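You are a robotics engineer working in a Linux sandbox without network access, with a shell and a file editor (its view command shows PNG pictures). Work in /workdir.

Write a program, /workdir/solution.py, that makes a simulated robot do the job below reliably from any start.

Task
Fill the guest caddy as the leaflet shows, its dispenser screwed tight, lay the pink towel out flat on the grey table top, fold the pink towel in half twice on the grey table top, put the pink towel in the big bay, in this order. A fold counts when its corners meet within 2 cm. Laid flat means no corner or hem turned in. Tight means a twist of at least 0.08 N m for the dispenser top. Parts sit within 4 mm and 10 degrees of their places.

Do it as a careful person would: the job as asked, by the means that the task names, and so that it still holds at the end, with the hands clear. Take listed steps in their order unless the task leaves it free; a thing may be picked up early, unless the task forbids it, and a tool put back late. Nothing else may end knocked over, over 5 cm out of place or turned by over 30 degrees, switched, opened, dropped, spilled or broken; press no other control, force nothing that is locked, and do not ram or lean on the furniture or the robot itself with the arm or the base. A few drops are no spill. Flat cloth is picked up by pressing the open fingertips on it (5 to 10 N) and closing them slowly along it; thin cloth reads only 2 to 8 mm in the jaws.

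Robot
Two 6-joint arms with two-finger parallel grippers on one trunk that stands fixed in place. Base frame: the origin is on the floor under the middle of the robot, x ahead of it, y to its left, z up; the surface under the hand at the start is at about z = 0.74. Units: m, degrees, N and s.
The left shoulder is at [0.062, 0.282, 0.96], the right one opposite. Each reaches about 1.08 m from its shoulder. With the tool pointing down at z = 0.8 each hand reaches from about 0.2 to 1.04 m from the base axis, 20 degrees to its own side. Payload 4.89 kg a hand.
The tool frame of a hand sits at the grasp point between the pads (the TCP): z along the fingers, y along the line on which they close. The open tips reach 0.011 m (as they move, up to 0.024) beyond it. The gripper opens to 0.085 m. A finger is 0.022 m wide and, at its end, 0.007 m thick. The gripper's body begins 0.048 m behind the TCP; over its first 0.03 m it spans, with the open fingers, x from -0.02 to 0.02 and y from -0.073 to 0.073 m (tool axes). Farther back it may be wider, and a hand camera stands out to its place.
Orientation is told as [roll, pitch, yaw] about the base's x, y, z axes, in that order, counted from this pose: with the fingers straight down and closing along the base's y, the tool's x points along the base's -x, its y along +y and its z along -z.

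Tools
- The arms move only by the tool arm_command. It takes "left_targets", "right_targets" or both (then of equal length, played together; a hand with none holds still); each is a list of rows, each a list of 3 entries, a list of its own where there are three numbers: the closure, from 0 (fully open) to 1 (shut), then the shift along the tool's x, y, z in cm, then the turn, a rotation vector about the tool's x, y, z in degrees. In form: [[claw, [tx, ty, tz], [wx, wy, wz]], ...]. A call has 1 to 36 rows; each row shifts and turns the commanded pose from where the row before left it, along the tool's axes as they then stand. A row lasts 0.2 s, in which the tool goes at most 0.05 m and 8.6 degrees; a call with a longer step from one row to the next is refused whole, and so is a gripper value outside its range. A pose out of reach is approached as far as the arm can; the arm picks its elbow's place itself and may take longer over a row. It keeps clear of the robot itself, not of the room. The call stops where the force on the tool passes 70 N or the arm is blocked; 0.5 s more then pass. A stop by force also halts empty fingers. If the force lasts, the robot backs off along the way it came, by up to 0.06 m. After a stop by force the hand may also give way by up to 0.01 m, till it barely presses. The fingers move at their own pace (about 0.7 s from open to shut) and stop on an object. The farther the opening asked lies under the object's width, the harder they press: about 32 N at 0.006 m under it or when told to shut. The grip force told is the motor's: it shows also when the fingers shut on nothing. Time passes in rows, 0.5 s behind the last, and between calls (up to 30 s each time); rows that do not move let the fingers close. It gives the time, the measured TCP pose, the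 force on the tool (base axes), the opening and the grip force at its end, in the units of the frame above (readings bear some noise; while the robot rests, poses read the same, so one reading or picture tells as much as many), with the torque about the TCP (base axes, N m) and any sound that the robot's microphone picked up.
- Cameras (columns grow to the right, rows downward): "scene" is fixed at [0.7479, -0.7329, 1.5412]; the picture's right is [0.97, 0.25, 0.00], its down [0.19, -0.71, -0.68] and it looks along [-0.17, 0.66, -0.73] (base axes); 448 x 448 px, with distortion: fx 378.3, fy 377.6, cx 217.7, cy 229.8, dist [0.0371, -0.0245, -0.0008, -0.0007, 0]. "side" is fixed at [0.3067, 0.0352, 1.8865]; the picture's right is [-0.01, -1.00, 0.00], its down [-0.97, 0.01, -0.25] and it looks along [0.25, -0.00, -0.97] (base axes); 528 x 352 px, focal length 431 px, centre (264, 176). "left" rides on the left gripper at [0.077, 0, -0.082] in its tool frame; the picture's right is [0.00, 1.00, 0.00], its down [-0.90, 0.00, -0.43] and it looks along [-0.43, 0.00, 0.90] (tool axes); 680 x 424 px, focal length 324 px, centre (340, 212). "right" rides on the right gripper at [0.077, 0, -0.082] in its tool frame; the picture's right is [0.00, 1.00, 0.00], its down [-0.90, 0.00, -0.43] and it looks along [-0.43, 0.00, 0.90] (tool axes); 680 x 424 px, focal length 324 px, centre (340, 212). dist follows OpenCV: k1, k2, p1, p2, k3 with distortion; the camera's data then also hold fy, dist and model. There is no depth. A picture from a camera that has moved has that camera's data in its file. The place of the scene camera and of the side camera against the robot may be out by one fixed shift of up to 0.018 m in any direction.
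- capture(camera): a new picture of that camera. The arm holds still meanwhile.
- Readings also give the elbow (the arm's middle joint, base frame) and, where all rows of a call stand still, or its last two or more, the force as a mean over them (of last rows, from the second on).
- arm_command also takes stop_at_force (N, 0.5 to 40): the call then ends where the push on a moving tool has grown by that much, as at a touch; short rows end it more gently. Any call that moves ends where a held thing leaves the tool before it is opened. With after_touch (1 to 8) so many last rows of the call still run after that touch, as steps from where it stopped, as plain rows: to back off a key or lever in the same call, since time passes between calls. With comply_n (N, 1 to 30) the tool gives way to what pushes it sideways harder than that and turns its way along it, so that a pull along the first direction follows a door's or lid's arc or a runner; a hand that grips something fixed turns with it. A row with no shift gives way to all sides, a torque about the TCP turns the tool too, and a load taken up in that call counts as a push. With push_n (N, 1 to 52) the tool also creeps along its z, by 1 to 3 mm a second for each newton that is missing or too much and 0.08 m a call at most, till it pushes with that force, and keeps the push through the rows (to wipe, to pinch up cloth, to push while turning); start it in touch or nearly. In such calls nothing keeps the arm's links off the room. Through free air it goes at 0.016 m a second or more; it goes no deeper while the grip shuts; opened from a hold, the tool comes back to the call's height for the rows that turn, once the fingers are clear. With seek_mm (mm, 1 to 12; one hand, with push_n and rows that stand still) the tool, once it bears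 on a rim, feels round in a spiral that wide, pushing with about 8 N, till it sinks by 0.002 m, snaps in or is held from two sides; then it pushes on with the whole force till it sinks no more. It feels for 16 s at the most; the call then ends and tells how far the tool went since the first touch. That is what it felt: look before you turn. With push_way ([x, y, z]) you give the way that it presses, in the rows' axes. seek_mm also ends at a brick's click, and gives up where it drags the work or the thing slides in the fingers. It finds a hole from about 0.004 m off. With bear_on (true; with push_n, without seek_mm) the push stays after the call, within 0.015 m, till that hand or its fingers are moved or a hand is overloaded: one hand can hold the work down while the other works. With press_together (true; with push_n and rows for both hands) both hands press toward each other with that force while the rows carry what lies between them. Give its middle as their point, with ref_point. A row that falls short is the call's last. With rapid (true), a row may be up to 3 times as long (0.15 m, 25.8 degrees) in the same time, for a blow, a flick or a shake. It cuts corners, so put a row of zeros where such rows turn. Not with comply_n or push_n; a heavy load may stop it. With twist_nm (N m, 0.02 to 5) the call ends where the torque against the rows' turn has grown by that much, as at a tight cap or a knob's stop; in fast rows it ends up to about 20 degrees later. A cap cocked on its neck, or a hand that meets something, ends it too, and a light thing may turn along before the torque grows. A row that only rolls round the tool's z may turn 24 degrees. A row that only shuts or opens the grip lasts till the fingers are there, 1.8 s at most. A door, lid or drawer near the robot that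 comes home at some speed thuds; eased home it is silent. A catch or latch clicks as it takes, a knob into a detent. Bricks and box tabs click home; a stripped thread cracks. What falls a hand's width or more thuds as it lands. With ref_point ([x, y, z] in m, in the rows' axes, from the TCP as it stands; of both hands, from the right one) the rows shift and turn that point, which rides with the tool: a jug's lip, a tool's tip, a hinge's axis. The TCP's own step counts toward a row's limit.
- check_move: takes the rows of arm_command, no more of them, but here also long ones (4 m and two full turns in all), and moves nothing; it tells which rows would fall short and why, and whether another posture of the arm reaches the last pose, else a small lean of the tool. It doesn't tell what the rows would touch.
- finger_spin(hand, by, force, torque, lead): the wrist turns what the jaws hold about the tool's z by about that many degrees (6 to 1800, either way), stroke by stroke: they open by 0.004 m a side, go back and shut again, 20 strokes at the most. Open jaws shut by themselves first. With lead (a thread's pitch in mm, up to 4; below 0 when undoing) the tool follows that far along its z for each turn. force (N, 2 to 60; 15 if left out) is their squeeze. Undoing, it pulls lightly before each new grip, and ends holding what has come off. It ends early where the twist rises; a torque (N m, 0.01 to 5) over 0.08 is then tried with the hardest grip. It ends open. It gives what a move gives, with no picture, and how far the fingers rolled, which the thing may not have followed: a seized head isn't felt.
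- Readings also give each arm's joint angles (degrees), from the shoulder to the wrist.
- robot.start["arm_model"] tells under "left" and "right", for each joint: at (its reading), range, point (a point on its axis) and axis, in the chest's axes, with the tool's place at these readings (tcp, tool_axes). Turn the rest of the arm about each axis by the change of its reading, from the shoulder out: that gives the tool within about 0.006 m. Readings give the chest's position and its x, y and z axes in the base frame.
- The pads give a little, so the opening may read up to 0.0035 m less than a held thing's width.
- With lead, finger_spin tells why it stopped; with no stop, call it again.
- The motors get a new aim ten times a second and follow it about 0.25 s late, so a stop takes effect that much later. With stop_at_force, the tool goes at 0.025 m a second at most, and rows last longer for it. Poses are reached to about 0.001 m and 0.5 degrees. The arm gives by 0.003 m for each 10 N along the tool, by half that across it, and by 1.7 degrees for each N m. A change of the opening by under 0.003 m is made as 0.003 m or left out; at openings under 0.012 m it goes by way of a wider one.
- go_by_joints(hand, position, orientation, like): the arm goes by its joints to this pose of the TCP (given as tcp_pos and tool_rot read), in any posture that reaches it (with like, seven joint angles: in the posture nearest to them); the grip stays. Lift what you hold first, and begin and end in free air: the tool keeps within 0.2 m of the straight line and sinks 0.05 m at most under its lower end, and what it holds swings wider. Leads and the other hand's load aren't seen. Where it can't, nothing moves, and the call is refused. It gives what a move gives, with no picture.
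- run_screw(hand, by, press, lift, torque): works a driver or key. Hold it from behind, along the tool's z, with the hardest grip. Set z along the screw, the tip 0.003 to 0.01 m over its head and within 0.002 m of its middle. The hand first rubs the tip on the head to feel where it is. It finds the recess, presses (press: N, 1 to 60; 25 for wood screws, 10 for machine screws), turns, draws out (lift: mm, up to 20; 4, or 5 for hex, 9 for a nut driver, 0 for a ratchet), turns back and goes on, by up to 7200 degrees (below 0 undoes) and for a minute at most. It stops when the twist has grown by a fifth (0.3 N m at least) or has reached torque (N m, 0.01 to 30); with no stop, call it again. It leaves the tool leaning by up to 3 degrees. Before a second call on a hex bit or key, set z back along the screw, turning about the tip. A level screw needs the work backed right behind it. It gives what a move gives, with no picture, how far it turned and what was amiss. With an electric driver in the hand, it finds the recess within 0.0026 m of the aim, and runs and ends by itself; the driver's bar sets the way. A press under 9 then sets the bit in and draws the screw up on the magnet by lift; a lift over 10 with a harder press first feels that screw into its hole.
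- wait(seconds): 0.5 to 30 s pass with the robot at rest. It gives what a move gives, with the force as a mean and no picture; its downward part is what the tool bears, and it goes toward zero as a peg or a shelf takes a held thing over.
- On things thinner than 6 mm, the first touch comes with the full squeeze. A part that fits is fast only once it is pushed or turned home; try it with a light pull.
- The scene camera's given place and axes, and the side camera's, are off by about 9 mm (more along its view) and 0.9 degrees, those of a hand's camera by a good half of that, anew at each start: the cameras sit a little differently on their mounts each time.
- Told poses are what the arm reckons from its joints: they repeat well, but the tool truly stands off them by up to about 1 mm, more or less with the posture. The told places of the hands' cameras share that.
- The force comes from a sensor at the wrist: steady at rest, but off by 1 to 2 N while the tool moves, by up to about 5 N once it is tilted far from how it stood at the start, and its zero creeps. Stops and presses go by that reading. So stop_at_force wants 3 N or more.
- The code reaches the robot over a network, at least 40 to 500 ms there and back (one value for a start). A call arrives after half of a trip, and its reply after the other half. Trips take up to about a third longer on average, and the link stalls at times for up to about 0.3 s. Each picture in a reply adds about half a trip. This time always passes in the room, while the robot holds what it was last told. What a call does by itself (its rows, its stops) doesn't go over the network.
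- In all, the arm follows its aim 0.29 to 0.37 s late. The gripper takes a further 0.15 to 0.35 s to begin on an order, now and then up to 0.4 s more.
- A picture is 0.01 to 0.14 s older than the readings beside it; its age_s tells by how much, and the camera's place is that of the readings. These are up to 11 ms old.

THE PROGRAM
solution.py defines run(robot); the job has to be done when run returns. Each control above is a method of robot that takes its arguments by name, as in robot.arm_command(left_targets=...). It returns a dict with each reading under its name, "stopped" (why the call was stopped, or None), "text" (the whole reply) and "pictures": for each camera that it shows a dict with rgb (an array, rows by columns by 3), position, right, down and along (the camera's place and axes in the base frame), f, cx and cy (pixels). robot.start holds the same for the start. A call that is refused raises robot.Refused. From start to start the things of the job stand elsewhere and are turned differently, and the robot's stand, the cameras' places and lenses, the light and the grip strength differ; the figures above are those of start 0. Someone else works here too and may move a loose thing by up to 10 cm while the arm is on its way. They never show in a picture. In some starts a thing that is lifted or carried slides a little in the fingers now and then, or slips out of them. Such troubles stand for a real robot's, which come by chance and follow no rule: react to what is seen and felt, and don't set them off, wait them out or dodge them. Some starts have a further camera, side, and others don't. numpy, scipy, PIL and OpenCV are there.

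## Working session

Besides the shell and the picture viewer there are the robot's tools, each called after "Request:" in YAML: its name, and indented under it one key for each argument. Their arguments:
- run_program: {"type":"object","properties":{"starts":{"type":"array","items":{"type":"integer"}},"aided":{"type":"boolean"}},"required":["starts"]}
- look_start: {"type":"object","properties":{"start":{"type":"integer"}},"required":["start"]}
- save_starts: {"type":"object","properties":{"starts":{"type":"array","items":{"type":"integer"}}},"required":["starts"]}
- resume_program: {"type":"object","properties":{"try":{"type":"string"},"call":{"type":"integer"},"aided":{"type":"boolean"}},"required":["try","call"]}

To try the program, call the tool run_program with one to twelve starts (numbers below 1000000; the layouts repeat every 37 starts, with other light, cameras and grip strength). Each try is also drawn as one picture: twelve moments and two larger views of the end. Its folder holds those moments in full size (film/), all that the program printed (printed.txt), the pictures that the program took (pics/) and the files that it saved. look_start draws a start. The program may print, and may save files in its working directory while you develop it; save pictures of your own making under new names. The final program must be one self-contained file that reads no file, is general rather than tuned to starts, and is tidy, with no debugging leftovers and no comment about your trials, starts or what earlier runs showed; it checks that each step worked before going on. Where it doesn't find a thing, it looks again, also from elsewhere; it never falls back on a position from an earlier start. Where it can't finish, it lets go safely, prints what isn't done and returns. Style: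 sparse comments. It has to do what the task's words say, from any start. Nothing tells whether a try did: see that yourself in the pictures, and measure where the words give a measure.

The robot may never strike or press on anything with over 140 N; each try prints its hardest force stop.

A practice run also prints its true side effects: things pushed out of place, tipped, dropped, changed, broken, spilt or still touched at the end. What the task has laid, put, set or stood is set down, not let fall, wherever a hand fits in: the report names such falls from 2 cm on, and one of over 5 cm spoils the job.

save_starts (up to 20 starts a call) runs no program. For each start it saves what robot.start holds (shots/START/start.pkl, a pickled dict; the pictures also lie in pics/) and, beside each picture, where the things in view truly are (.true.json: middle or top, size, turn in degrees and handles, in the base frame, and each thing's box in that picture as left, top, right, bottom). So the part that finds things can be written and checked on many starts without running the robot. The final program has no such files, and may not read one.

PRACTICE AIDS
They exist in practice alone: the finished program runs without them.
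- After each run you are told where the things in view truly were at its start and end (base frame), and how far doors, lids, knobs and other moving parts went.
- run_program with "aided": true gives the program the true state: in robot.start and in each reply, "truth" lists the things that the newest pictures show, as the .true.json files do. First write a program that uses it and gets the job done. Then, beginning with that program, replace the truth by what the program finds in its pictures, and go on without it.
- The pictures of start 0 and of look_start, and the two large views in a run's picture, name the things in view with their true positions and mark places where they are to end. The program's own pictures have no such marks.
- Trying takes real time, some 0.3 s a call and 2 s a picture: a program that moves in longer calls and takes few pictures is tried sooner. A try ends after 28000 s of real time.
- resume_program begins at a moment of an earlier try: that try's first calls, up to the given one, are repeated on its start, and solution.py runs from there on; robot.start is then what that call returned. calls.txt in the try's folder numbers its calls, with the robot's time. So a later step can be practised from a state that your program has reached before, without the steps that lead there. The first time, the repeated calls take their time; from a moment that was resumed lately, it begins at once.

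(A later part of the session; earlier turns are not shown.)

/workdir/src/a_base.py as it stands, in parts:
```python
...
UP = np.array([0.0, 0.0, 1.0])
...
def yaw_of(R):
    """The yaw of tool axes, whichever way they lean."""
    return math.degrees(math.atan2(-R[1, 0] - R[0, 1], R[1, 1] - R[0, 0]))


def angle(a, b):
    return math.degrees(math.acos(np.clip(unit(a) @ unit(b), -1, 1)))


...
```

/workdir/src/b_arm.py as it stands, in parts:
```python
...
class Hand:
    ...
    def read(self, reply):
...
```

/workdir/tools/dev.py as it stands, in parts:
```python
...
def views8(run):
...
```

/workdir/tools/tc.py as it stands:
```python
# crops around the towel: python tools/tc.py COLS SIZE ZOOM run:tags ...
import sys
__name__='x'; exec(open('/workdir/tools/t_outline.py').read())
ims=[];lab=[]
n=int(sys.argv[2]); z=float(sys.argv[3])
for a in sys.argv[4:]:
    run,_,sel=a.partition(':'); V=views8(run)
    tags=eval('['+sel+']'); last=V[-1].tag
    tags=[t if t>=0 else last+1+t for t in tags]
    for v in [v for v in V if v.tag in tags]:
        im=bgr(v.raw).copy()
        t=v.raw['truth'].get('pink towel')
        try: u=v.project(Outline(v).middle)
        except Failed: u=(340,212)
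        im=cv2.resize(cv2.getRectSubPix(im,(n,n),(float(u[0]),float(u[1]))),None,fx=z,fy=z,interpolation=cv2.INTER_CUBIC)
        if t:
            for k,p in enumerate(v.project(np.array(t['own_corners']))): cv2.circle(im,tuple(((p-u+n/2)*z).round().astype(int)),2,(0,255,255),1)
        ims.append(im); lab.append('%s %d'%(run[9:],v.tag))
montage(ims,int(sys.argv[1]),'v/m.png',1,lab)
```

```bash
cd /workdir; grep -B1 -A6 "gap 25.6" runs/024_start17/log.txt | cut -c1-220; tail -12 runs/024_start33/log.txt | cut -c1-160; grep -A12 "pack\|four" runs/024_start90/log.txt | grep "pinch\|pair\|four" | cut -c1-200; python tools/tc.py 3 424 1 024_start107:-1 024_start165:-3,-2,-1 024_start90:-2 024_start54:-6,-5
```

```text
 227 pair 0.482 0.040 False -91/-0 89/0
 242 pinch 50 c-1 l off [ 1.4 -1.2 -3.7] yaw -92 F [0.5,-0.5,11.3] gap 25.6 stopped in row 5 (left hand): the held thing left the tool; the commanded pose is now the measured one
 242   at l [545.8,-54.5,746.3]
 242 pinch 50 c-1 r off [ 1.4  1.1 -3.6] yaw 88 F [-0.0,-0.7,11.1] gap 23.5 stopped in row 5 (left hand): the held thing left the tool; the commanded pose is now the measured one
 242   at r [541.4,-211.8,746.2]
 256 pinch 59 c-1 l off [ 0.8 -0.7 -0.9] yaw -92 F [-0.4,-0.4,11.2] gap 9.2 
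 256   at l [545.0,-54.0,746.9]
 256 pinch 59 c-1 r off [ 0.7  0.7 -1.5] yaw 88 F [0.5,0.0,11.2] gap 10.1 
 308   O [0.609,-0.087] -12.3 [0.175,0.269] area 0.283 cut  [0.64,-0.234]:0.8 [0.711,-0.038]:2.7 [0.624,0.049]:1.0 [0.529,-0.188]:2.8
 320 pinch 74 c-1 l off [ 36.3 -10.2  -9.7] yaw 77 F [-2.2,-0.2,10.2] gap 7.9 
 320   at l [616.9,1.1,747.4]
 321 carry l off [ 0.5  0.7 -4.3] yaw 79 F [0.7,-0.4,-0.9] gap 6.7 
 321 carry r off [-0.7 -0.3 -4.6] yaw 78 F [1.6,1.0,0.3] gap 7.2 
 325 carry l off [ 0.3 -0.9 -0.2] yaw -0 F [0.8,-0.3,-0.1] gap 4.8 
 325 carry r off [ 1.6 -0.1  0.1] yaw 0 F [0.8,-0.2,0.9] gap 6.7 
 325   Tp [[0.597,0.047,0.743],[0.636,0.087,0.743],[0.719,0.037,0.918],[0.682,0.029,0.85]] 0.160 0.940 sides [0.056,0.2,0.078,0.138]
 331 carry l off [-1.  -0.   0.6] yaw 0 F [0.6,-0.5,1.1] gap 4.8 
 331 carry r off [ 1.1 -1.6  0.8] yaw 0 F [0.4,-4.5,4.8] gap 6.7 
 331   Tp [[0.549,0.108,0.777],[0.613,0.113,0.783],[0.714,0.251,0.781],[0.664,0.181,0.752]] 0.280 0.799 sides [0.064,0.171,0.091,0.138]
 331 END the arms would meet
 142   four [[576.7,-367.2],[572.7,41.5],[304.7,-371.9],[299.5,46.2]]
 142 pair 0.549 0.075 False -0/-0 -0/12
 164 pinch 46 c-1 l off [ 0.7 -0.1 -3.2] yaw -0 F [1.1,0.2,7.3] gap 6.8 
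 164 pinch 46 c-1 r off [-1.   0.5 -3.9] yaw 0 F [-0.0,-0.4,7.6] gap 7.1 
 190   four [[311.0,-238.1],[587.0,-231.6],[303.1,-30.2],[574.8,-14.5]]
 190 pair 0.290 0.043 False -87/-0 93/0
 204 pinch 50 c-1 l off [ 1.8 -0.8 -3.3] yaw -87 F [1.2,0.4,10.9] gap 7.1 
 204 pinch 50 c-1 r off [ 0.4  0.3 -3.4] yaw 93 F [-0.1,0.9,10.8] gap 9.2 
 225   four [[559.0,-42.7],[386.1,-33.0],[387.9,-222.9],[519.3,-237.5]]
 225 pair 4.241 0.055 True 89/-12 89/12
 238 pinch 55 c-1 l off [ 46.  -11.1   5.1] yaw 85 F [0.7,-0.0,0.6] gap 0.0 
 238 pinch 55 c-1 r off [27.3 -0.  39.8] yaw 92 F [-2.3,2.4,2.4] gap 0.0 
 259 pinch 64 c-1 l off [ 27.9  -1.  -13.1] yaw 85 F [-2.0,0.0,10.6] gap 4.8 
```

View /workdir/v/m.png

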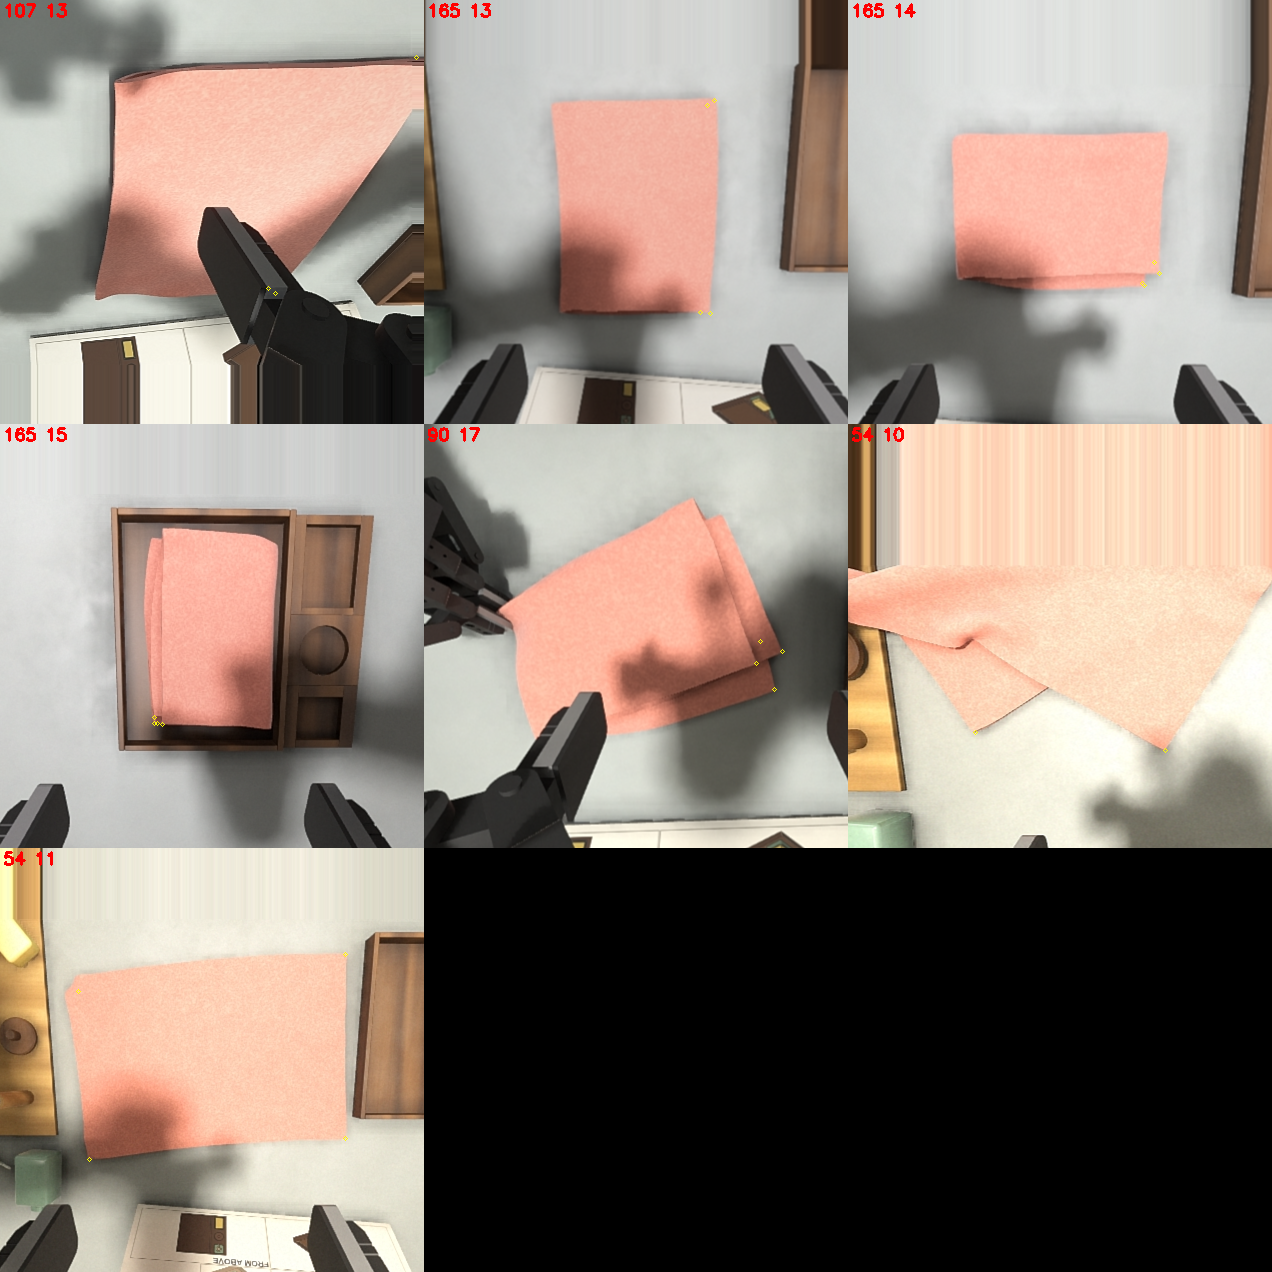

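```bash
cd /workdir; tail -16 runs/024_start107/log.txt | cut -c1-200; python - <<'E'
exec(open('/workdir/tools/dev.py').read())
V=views8('024_start107')
for v in V[-3:]: p,R,g=v.raw['tool']; print(v.tag,p,yaw_of(R),angle(R[:,2],-UP),R[:,2].round(2))
E
sed -n '/ 225   four/,/ 259/p' runs/024_start90/log.txt | cut -c1-200; grep zone runs/024_start{90,107}/log.txt; sed -n 13,75p src/f_job.py
```

```text
 173 pinch 46 c-1 r off [ 1.9 -0.3 -5. ] yaw -4 F [0.3,-0.9,7.5] gap 7.0 
 173   at r [473.3,-105.2,744.1]
 175 carry l off [-1.1  0.5 -4.9] yaw -4 F [-0.5,0.8,-0.3] gap 5.5 
 175 carry r off [-0.3 -0.  -3.4] yaw -4 F [0.9,-0.4,-1.0] gap 3.5 
 180 carry l off [-0.1  0.6 -0.1] yaw -0 F [0.0,0.2,-0.6] gap 5.5 
 180 carry r off [ 0.3  0.7 -0.4] yaw -0 F [0.1,-0.3,0.4] gap 3.5 
 180   Tp [[0.731,0.093,0.765],[0.463,0.115,0.77],[0.458,0.123,0.77],[0.73,0.11,0.767]] 0.090 0.973 sides [0.269,0.009,0.272,0.017]
 187 carry l off [ 1.2  1.2 -0.4] yaw 0 F [-0.4,1.8,3.5] gap 5.5 
 187 carry r off [1.1 0.6 0.5] yaw 0 F [0.4,1.5,2.2] gap 3.5 
 187   Tp [[0.734,0.023,0.745],[0.456,0.018,0.743],[0.454,0.025,0.748],[0.732,0.029,0.751]] 0.500 0.768 sides [0.278,0.009,0.278,0.009]
 193 pic 13 r
 193   T [[0.734,0.019,0.745],[0.457,0.017,0.743],[0.455,0.025,0.748],[0.733,0.024,0.751]] 0.520 0.761 sides [0.277,0.01,0.278,0.008]
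 193   O [0.604,-0.072] -0.7 [0.297,0.219] area 0.403 cut  [0.469,-0.179]:1.1 [0.75,-0.182]:2.3
 193   four [[750.2,-181.9],[468.9,-179.3],[456.6,9.1],[659.2,35.0]]
 193 pair 0.816 0.039 False -76/-0 104/0
 193 END the arms would meet
11 [ 0.6637 -0.1093  1.1522] 0.14216234483354975 16.002738774764538 [-0.28 -0.01 -0.96]
12 [ 0.6647 -0.1095  1.1522] 0.028108194917572438 16.001217291356003 [-0.28 -0.   -0.96]
13 [ 0.4678 -0.2042  0.8797] 0.24133614505174225 11.806681644458456 [ 0.2   0.01 -0.98]
 225   four [[559.0,-42.7],[386.1,-33.0],[387.9,-222.9],[519.3,-237.5]]
 225 pair 4.241 0.055 True 89/-12 89/12
 238 pinch 55 c-1 l off [ 46.  -11.1   5.1] yaw 85 F [0.7,-0.0,0.6] gap 0.0 
 238   at l [454.3,-57.1,770.3]
 238 pinch 55 c-1 r off [27.3 -0.  39.8] yaw 92 F [-2.3,2.4,2.4] gap 0.0 
 238   at r [432.0,-205.3,805.0]
 243 pic 15 l
 243   T [[0.466,0.007,0.754],[0.501,0.0,0.743],[0.456,-0.008,0.743],[0.469,-0.01,0.763]] 0.290 0.776 sides [0.037,0.046,0.024,0.019]
 243   O [0.442,-0.116] 14.8 [0.178,0.23] area 0.316 cut  [0.394,-0.24]:1.6 [0.504,-0.002]:2.4
 247 pic 16 r
 247   T [[0.466,0.007,0.754],[0.501,0.0,0.743],[0.456,-0.008,0.743],[0.469,-0.01,0.763]] 0.290 0.776 sides [0.037,0.046,0.024,0.019]
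 247   O [0.442,-0.106] 15.3 [0.174,0.229] area 0.305 cut  [0.392,-0.222]:1.2 [0.33,-0.029]:2.0
 259 pinch 64 c-1 l off [ 27.9  -1.  -13.1] yaw 85 F [-2.0,0.0,10.6] gap 4.8 
runs/024_start90/log.txt:  31 zone 0.264 0.635 -0.396 0.074 [0.455,-0.161,0.74] 0.032
runs/024_start107/log.txt:  32 zone 0.416 0.769 -0.344 0.123 [0.589,-0.11,0.74] 0.031
class Job:
    """Looking and moving, for all the steps."""

    def __init__(self, robot):
        self.robot, self.body, self.room = robot, Body(robot), Room()
        self.hands = self.left, self.right = self.body.left, self.body.right
        keep_start(robot)  #D

    def look(self, hand):
        reply = self.robot.capture(camera=hand.side)
        keep(self, hand, reply)  #D
        return View(reply['pictures'][hand.side], hand.mount, hand.pose, hand.gap)

    def other(self, hand):
        return self.left if hand is self.right else self.right

    def rest(self, hand):
        """Where a hand waits while the other one works."""
        y = self.room.caddy.p[1] + (0.22 if hand is self.left else -0.72)
        return Pose([max(self.room.caddy.p[0] - 0.03, 0.45), y, 1.02], tool())

    def route(self, hand, goal, claw=None):
        """Way points up, across and down to a pose, as low as is safe."""
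        cloud, skip = gripper_cloud(max(hand.gap, 0.0852 * (1 - (hand.claw if claw is None else claw)))), None
        if hand.held:
            skip, grip = hand.held
            cloud = np.vstack([cloud, grip(SHAPES[skip].points[::2])])
        steps = hand.sweep(hand.pose, goal, np.linspace(0, 1, 13))
        far = norm((goal.p - hand.p)[:2]) > 0.12
        for level in np.arange(min(hand.p[2], goal.p[2]), 1.2, 0.015):
            way = [Pose(at(q.p, max(q.p[2], level)), q.R) for q in steps]
            if all(self.room.clearance(q(cloud), skip) > 0.014 and (not far or q(cloud)[:, 2].min() > TABLE + 0.07) for q in way[1:-1]):
                break
        return [(q.p, q.R, claw) for q in (way[0], way[4], way[8], way[12], goal)]

    def move(self, goals):
        """Take one or both hands to poses; an idle hand that is not at its rest goes there."""
        for hand in (self.left, self.right):
            if hand not in goals and norm(hand.p - self.rest(hand).p) > 0.02 and not hand.held:
                goals[hand] = (self.rest(hand), 0.0)
        stop = self.body.play({hand: self.route(hand, *goal) for hand, goal in goals.items()})
        if stop:
            raise Failed(f'the arm stopped on its way ({stop})')

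    def view(self, hand, target, distance=0.24, yaw=0.0):
        for pitch, more in ((10, 0), (22, 0), (-8, 0), (25, 0.08), (38, 0.08), (-22, 0.05)):
            pose = aimed(target, tool(yaw, pitch), distance + more)
            if hand.reaches(pose) and self.room.clearance(pose(gripper_cloud(0.085))) > 0.02:
                self.move({hand: (pose, 0.0)})
                return self.look(hand)
        return None

    def survey(self):
        """Find the caddy, the board and the leaflet, and fit each camera's mount on the first two."""
        room, hands = self.room, (self.left, self.right)
        views = {h: [] for h in hands}
        for x in (0.5, 0.62, 0.42):
            self.body.play({h: [(at(h.p, 1.1),), (vec(x, y, 1.14), tool(0, 18), 0.0)] for h, y in zip(hands, (0.25, -0.35))})
            for h in hands:
                views[h].append(self.look(h))
            room.caddy = find_slab(views[self.left], CADDY, (0.15, -0.1), (0.9, 0.6))
            room.board = find_slab(views[self.right], BOARD, (0.15, -0.8), (0.9, -0.05))
            if room.caddy and room.board:
```

```bash
cd /workdir; ls; wc -l src/*.py; cat tools/build.sh; cat src/a_base.py src/a_dbg.py src/b_arm.py
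```

```text
__pycache__
log.txt
old
pics
runs
shots
solution.py
src
start0
tools
v
    97 src/a_base.py
    50 src/a_dbg.py
   168 src/b_arm.py
   279 src/c_view.py
    50 src/d_models.py
   140 src/d_search.py
   144 src/e_room.py
   321 src/f_job.py
   101 src/g_outline.py
   359 src/h_towel.py
    87 src/i_fold.py
     9 src/j_run.py
    38 src/x_f1.py
    23 src/x_fold.py
     1 src/x_k.py
    18 src/x_probe.py
    18 src/x_state.py
    20 src/x_towel.py
  1923 total
#!/bin/sh
cd /workdir
if [ "$1" = final ]; then cat src/a_base.py src/[b-w]_*.py | grep -v '  #D$' > solution.py; else cat src/[a-w]_*.py $@ > solution.py; fi
python -m pyflakes solution.py 2>/dev/null | grep -v "multiple\|imported but" | head; python -m py_compile solution.py
import itertools
import math

import cv2
import numpy as np
from scipy.ndimage import gaussian_filter1d, minimum_filter1d
from scipy.spatial import ConvexHull
from scipy.spatial.transform import Rotation

DOWN = np.diag([-1.0, 1.0, -1.0])
UP = np.array([0.0, 0.0, 1.0])
TABLE = 0.74


def vec(*a):
    return np.array(a, float)


def unit(v):
    v = np.asarray(v, float)
    return v / (np.linalg.norm(v) + 1e-12)


def norm(v):
    return float(np.linalg.norm(v))


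def rot(v):
    """Rotation matrix of a rotation vector in degrees."""
    return cv2.Rodrigues(np.radians(np.asarray(v, float)))[0]


def rotvec(R):
    return Rotation.from_matrix(R).as_rotvec(degrees=True)


def rz(a):
    return rot([0, 0, a])


def heading(a):
    return vec(math.cos(math.radians(a)), math.sin(math.radians(a)), 0)


def bearing(v):
    return math.degrees(math.atan2(v[1], v[0]))


def wrap(a, period=360.0):
    return (a + period / 2) % period - period / 2


def at(p, z):
    return vec(p[0], p[1], z)


def tool(yaw=0.0, pitch=0.0, roll=0.0):
    """Tool axes: fingers down, then rolled, pitched and turned about the base axes."""
    return rz(yaw) @ rot([0, pitch, 0]) @ rot([roll, 0, 0]) @ DOWN


def yaw_of(R):
    """The yaw of tool axes, whichever way they lean."""
    return math.degrees(math.atan2(-R[1, 0] - R[0, 1], R[1, 1] - R[0, 0]))


def angle(a, b):
    return math.degrees(math.acos(np.clip(unit(a) @ unit(b), -1, 1)))


class Pose:
    def __init__(self, p, R=None):
        self.p, self.R = np.array(p, float), np.eye(3) if R is None else R

    def __call__(self, *x):
        return np.asarray(x[0] if len(x) == 1 else x, float) @ self.R.T + self.p

    def __matmul__(self, other):
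        return Pose(self(other.p), self.R @ other.R)

    def __add__(self, shift):
        return Pose(self.p + shift, self.R)

    def inverse(self):
        return Pose(-self.R.T @ self.p, self.R.T)

    @property
    def yaw(self):
        return bearing(self.R[:, 0])

    @property
    def tilt(self):
        return angle(self.R[:, 2], UP)


class Failed(Exception):
    """A step did not work."""

import time, pickle
T0 = time.time()
_LOG = open('log.txt', 'w')
TRUTH = {}
NOW = [0.0]
NAMES = {'bottle': 'square dispenser bottle', 'jar': 'round guest jar', 'lid': 'wooden jar lid', 'holder': 'oblong soap holder', 'soap': 'yellow guest soap', 'pump': 'dispenser top', 'caddy': 'guest caddy'}
def _f(x):
    if isinstance(x, np.ndarray): return str(np.round(x, 1 if np.abs(x).max() > 3 else 3).tolist()).replace(' ', '')
    return '%.3f' % x if isinstance(x, (float, np.floating)) else x
def log(*a):
    print('%4.0f' % NOW[0], *[_f(x) for x in a], file=_LOG, flush=True)
def show(B, tag, h, goal=None):
    NOW[0] = B.reply['time_s']
    log(tag, h.side[0], h.p if goal is None else 'off ' + str(((h.p - goal) * 1000).round(1)), 'yaw %.0f' % yaw_of(h.R), 'F', h.force.round(1), 'gap %.1f' % (h.gap * 1000), (B.reply['stopped'] or '')[:160])
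_N = [0]
def keep(job, hand, reply):
    NOW[0] = job.body.reply['time_s']
    t = {t['name']: t for t in reply.get('truth', [])}
    TRUTH.clear(); TRUTH.update(t)
    p = dict(reply['pictures'][hand.side]); p['png'] = cv2.imencode('.png', p.pop('rgb'))[1]
    p.update(tag=_N[0], cam=hand.side, truth=t, tool=(hand.p, hand.R, hand.gap), time=NOW[0], fix=(hand.mount['fix'].p, hand.mount['fix'].R, hand.mount.get('grey')),
             parts={n: (q.p, q.R) for n, q in list(job.room.parts.items()) + [(k, getattr(job.room, k)) for k in ('caddy', 'board', 'leaflet')] if q})
    with open('views.pkl', 'ab') as f: pickle.dump(p, f)
    log('pic', _N[0], hand.side[0]); _N[0] += 1
def err(name, pose):
    t = TRUTH.get(NAMES[name])
    if not t: return ''
    s = CADDY if name == 'caddy' else SHAPES[name]
    return 'err %s tilt %.0f/%s' % (((pose((s.low + s.high) / 2) - t['centre']) * 1000).round(1), pose.tilt, t['tilt'])
V = {}
def towel_truth(tag=''):
    t = TRUTH.get('pink towel')
    if t:
        c = np.array(t['own_corners'])
        log('  T' + tag, c, t['lies_open'], t['top_z'], 'sides', np.array([norm(c[i] - c[(i + 1) % 4]) for i in range(4)]))
def towel_log(o):
    towel_truth()
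    pose, half = o.box()
    log('  O', pose.p[:2], '%.1f' % pose.yaw, 2 * half, 'area %.3f' % o.share, 'whole' if o.whole else 'cut', 'FLAT' if o.is_flat() else '', ' '.join('%s:%.1f' % (_f(c.tip[:2]), c.fault) for c in o.corners if c.fault < 3))
def peek(job):
    r = job.robot.capture(camera='scene')
    TRUTH.clear(); TRUTH.update({t['name']: t for t in r.get('truth', [])}); towel_truth('p')
def keep_start(robot):
    pickle.dump({k: v for k, v in robot.start.items() if k not in ('pictures', 'truth', 'text')}, open('start.pkl', 'wb'))
def which(p):
    t = TRUTH.get('pink towel')
    if not t: return -2
    d = np.linalg.norm((np.array(t['own_corners']) - p)[:, :2], axis=1)
    return d.argmin() if d.min() < 0.02 else -1


def tip_reach(gap):
    """How far the finger tips stand beyond the TCP at an opening."""
    return float(np.interp(gap, [0, 0.021, 0.0425, 0.059, 0.072, 0.0852], [0.0244, 0.0246, 0.0227, 0.0193, 0.016, 0.0114]))


def claw_for(gap):
    return float(np.clip(1 - gap / 0.0852, 0, 1))


def distance(a, b):
    """The free distance between two sets of balls."""
    return (np.linalg.norm(a[:, None, :3] - b[:, :3], axis=2) - a[:, 3:] - b[:, 3]).min()


class Hand:
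    """Latest readings and the kinematics of one arm."""

    def __init__(self, side, start):
        self.side = side
        self.sign = 1 if side == 'left' else -1
        self.claw, self.held, self.bite = 0.0, None, None
        self.mount = {'fix': Pose([0, 0, 0]), 'known': False}
        model = start['arm_model'][side]
        chest, axes = vec(*start['chest position']), np.array(start['chest axes']).T
        used = [k for k, a in enumerate(model['axis']) if norm(a) > 0.5]
        self.used = used
        self.q0 = np.array(model['at'])[used]
        self.limits = np.array(model['range'])[used]
        self.points = np.array(model['point'])[used] @ axes.T + chest
        self.axes = np.array([unit(axes @ model['axis'][k]) for k in used])
        self.read(start)
        self.p0, self.R0 = self.p, self.R

    def read(self, reply):
        s = self.side
        roll, pitch, yaw = reply[s + '_tool_rot']
        self.p, self.R = vec(*reply[s + '_tcp_pos']), tool(yaw, pitch, roll)
        self.force = vec(*reply.get(s + '_mean force', reply[s + '_ft_force']))
        self.torque = vec(*reply[s + '_torque'])
        self.gap = reply[s + '_finger_gap']
        self.q = np.array(reply[s + '_joint angles'])[self.used]

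    @property
    def pose(self):
        return Pose(self.p, self.R)

    def chain(self, q):
        R, t = np.eye(3), np.zeros(3)
        points, axes = [], []
        for a, c, dq in zip(self.axes, self.points, q - self.q0):
            points.append(R @ c + t)
            axes.append(R @ a)
            J = rot(a * dq)
            R, t = R @ J, R @ (c - J @ c) + t
        return R @ self.p0 + t, R @ self.R0, np.array(points), np.array(axes)

    def swing(self, p):
        return bearing(p - self.points[0]) - bearing(self.p0 - self.points[0])

    def solve(self, pose):
        """The joint angles and the joints' places for a pose, or None."""
        q = self.q0.copy()
        swing = self.swing(pose(0, 0, -0.24))
        q[0] += swing * self.axes[0, 2]
        q[5] = wrap(q[5] + (yaw_of(pose.R) - yaw_of(self.R0) - swing) * self.axes[5, 2])
        for _ in range(25):
            p, R, points, axes = self.chain(q)
            e = np.r_[pose.p - p, 0.3 * np.radians(rotvec(pose.R @ R.T))]
            if norm(e) < 1e-3:
                return q, points
            J = np.c_[np.cross(axes, p - points), 0.3 * axes].T
            dq = np.degrees(J.T @ np.linalg.solve(J @ J.T + 1e-4 * np.eye(6), e))
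            q += dq * min(1, 25 / (np.abs(dq).max() + 1e-9))
        return None

    def reaches(self, pose):
        """Whether the arm takes this pose with ease, its wrist clear of the table and of the trunk."""
        solved = self.solve(pose)
        if not solved or pose.p[0] < 0.22:
            return False
        q, points = solved
        return bool((q > self.limits[:, 0] + 6).all() and (q < self.limits[:, 1] - 6).all() and q[2] > 20
                    and abs(q[4] - 90) < 68 and points[3, 2] > TABLE + 0.09 and norm((points[5] - points[0])[:2]) > 0.225)

    def balls(self, pose):
        """Balls (x, y, z, radius) that cover the hand, the wrist and the forearm at a pose."""
        balls = [(*pose(p), r) for *p, r in ((0, 0, -0.24, 0.06), (0, 0, -0.16, 0.05), (0, -0.035, -0.075, 0.04), (0, 0.035, -0.075, 0.04),
                                             (0.075, 0, -0.087, 0.035), (0, 0, -0.01, 0.035))]
        solved = self.solve(pose)
        if solved:
            elbow, first, second = solved[1][2:5]
            balls += [(*p, 0.06) for p in (second, first, 0.75 * first + 0.25 * elbow, 0.5 * (first + elbow))]
        return np.array(balls)

    def eased(self, p, R, axis=None):
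        """These tool axes, leaned as little as the arm needs to reach p."""
        if axis is None:
            axis = unit(np.cross(UP, p - self.points[0]))
        for lean in (0, 12, -12, 24, -24, 36, -36, 48, -48):
            if self.reaches(Pose(p, rot(axis * lean) @ R)):
                return rot(axis * lean) @ R
        raise Failed('a pose is out of reach')

    def sweep(self, start, goal, shares):
        """Poses between two others, turning the way round that the wrist allows."""
        yaws = [wrap(yaw_of(q.R) - self.swing(q.p)) + self.swing(q.p) for q in (start, goal)]
        ends = [rz(-y) @ q.R for y, q in zip(yaws, (start, goal))]
        spin = rotvec(ends[1] @ ends[0].T)
        return [Pose(start.p + t * (goal.p - start.p), rz(yaws[0] + t * (yaws[1] - yaws[0])) @ rot(t * spin) @ ends[0]) for t in shares]


class Body:
    """Both arms: turns lists of way points (position, axes, claw) into rows."""

    def __init__(self, robot):
        self.robot = robot
        self.left, self.right = Hand('left', robot.start), Hand('right', robot.start)
        self.reply = robot.start

    def call(self, name, **args):
        self.reply = getattr(self.robot, name)(**args)
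        self.left.read(self.reply)
        self.right.read(self.reply)
        return self.reply

    def apart(self, poses):
        """The free distance between the arms; a hand without a pose stands where it is."""
        return distance(*(h.balls(poses.get(h, h.pose)) for h in (self.left, self.right)))

    def rows(self, paths, step, turn):
        state = {h: (h.p, h.R, h.claw) for h in paths}
        rows = {h: [] for h in paths}
        for k in range(len(next(iter(paths.values())))):
            legs, n = {}, 1
            for h, path in paths.items():
                p, R, claw = state[h]
                goal = tuple(path[k]) + (None,) * (3 - len(path[k]))
                state[h] = tuple(old if new is None else new for old, new in zip(state[h], goal))
                legs[h] = (state[h][0] - p, R, rotvec(R.T @ state[h][1]))
                n = max(n, math.ceil(norm(legs[h][0]) / step), math.ceil(norm(legs[h][2]) / turn))
            for h, (shift, R, spin) in legs.items():
                for _ in range(n):
                    rows[h].append([float(state[h][2]), (R.T @ shift * 100 / n).tolist(), (spin / n).tolist()])
                    R = R @ rot(spin / n)
        return rows

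    def play(self, paths, step=0.048, turn=8.4, **options):
        """Run way points for one or both hands; returns why it stopped, or None."""
        rows = self.rows(paths, step, turn)
        poses = {h: h.pose for h in paths}
        least = min(0.015, self.apart(poses) - 0.005)
        for k, row in enumerate(zip(*rows.values())):
            poses = {h: q @ Pose(vec(*r[1]) / 100, rot(r[2])) for (h, q), r in zip(poses.items(), row)}
            if (len(rows[next(iter(rows))]) - k) % 2 and self.apart(poses) < least:
                raise Failed('the arms would meet')
        for k in range(0, len(next(iter(rows.values()))), 36):
            part = {h.side + '_targets': r[k:k + 36] for h, r in rows.items()}
            reply = self.call('arm_command', **part, **options)
            for h, r in rows.items():
                h.claw = r[k:k + 36][-1][0]
            if reply['stopped']:
                return reply['stopped']
        return None

    def go(self, hand, *path, **options):
        return self.play({hand: path}, **options)
```

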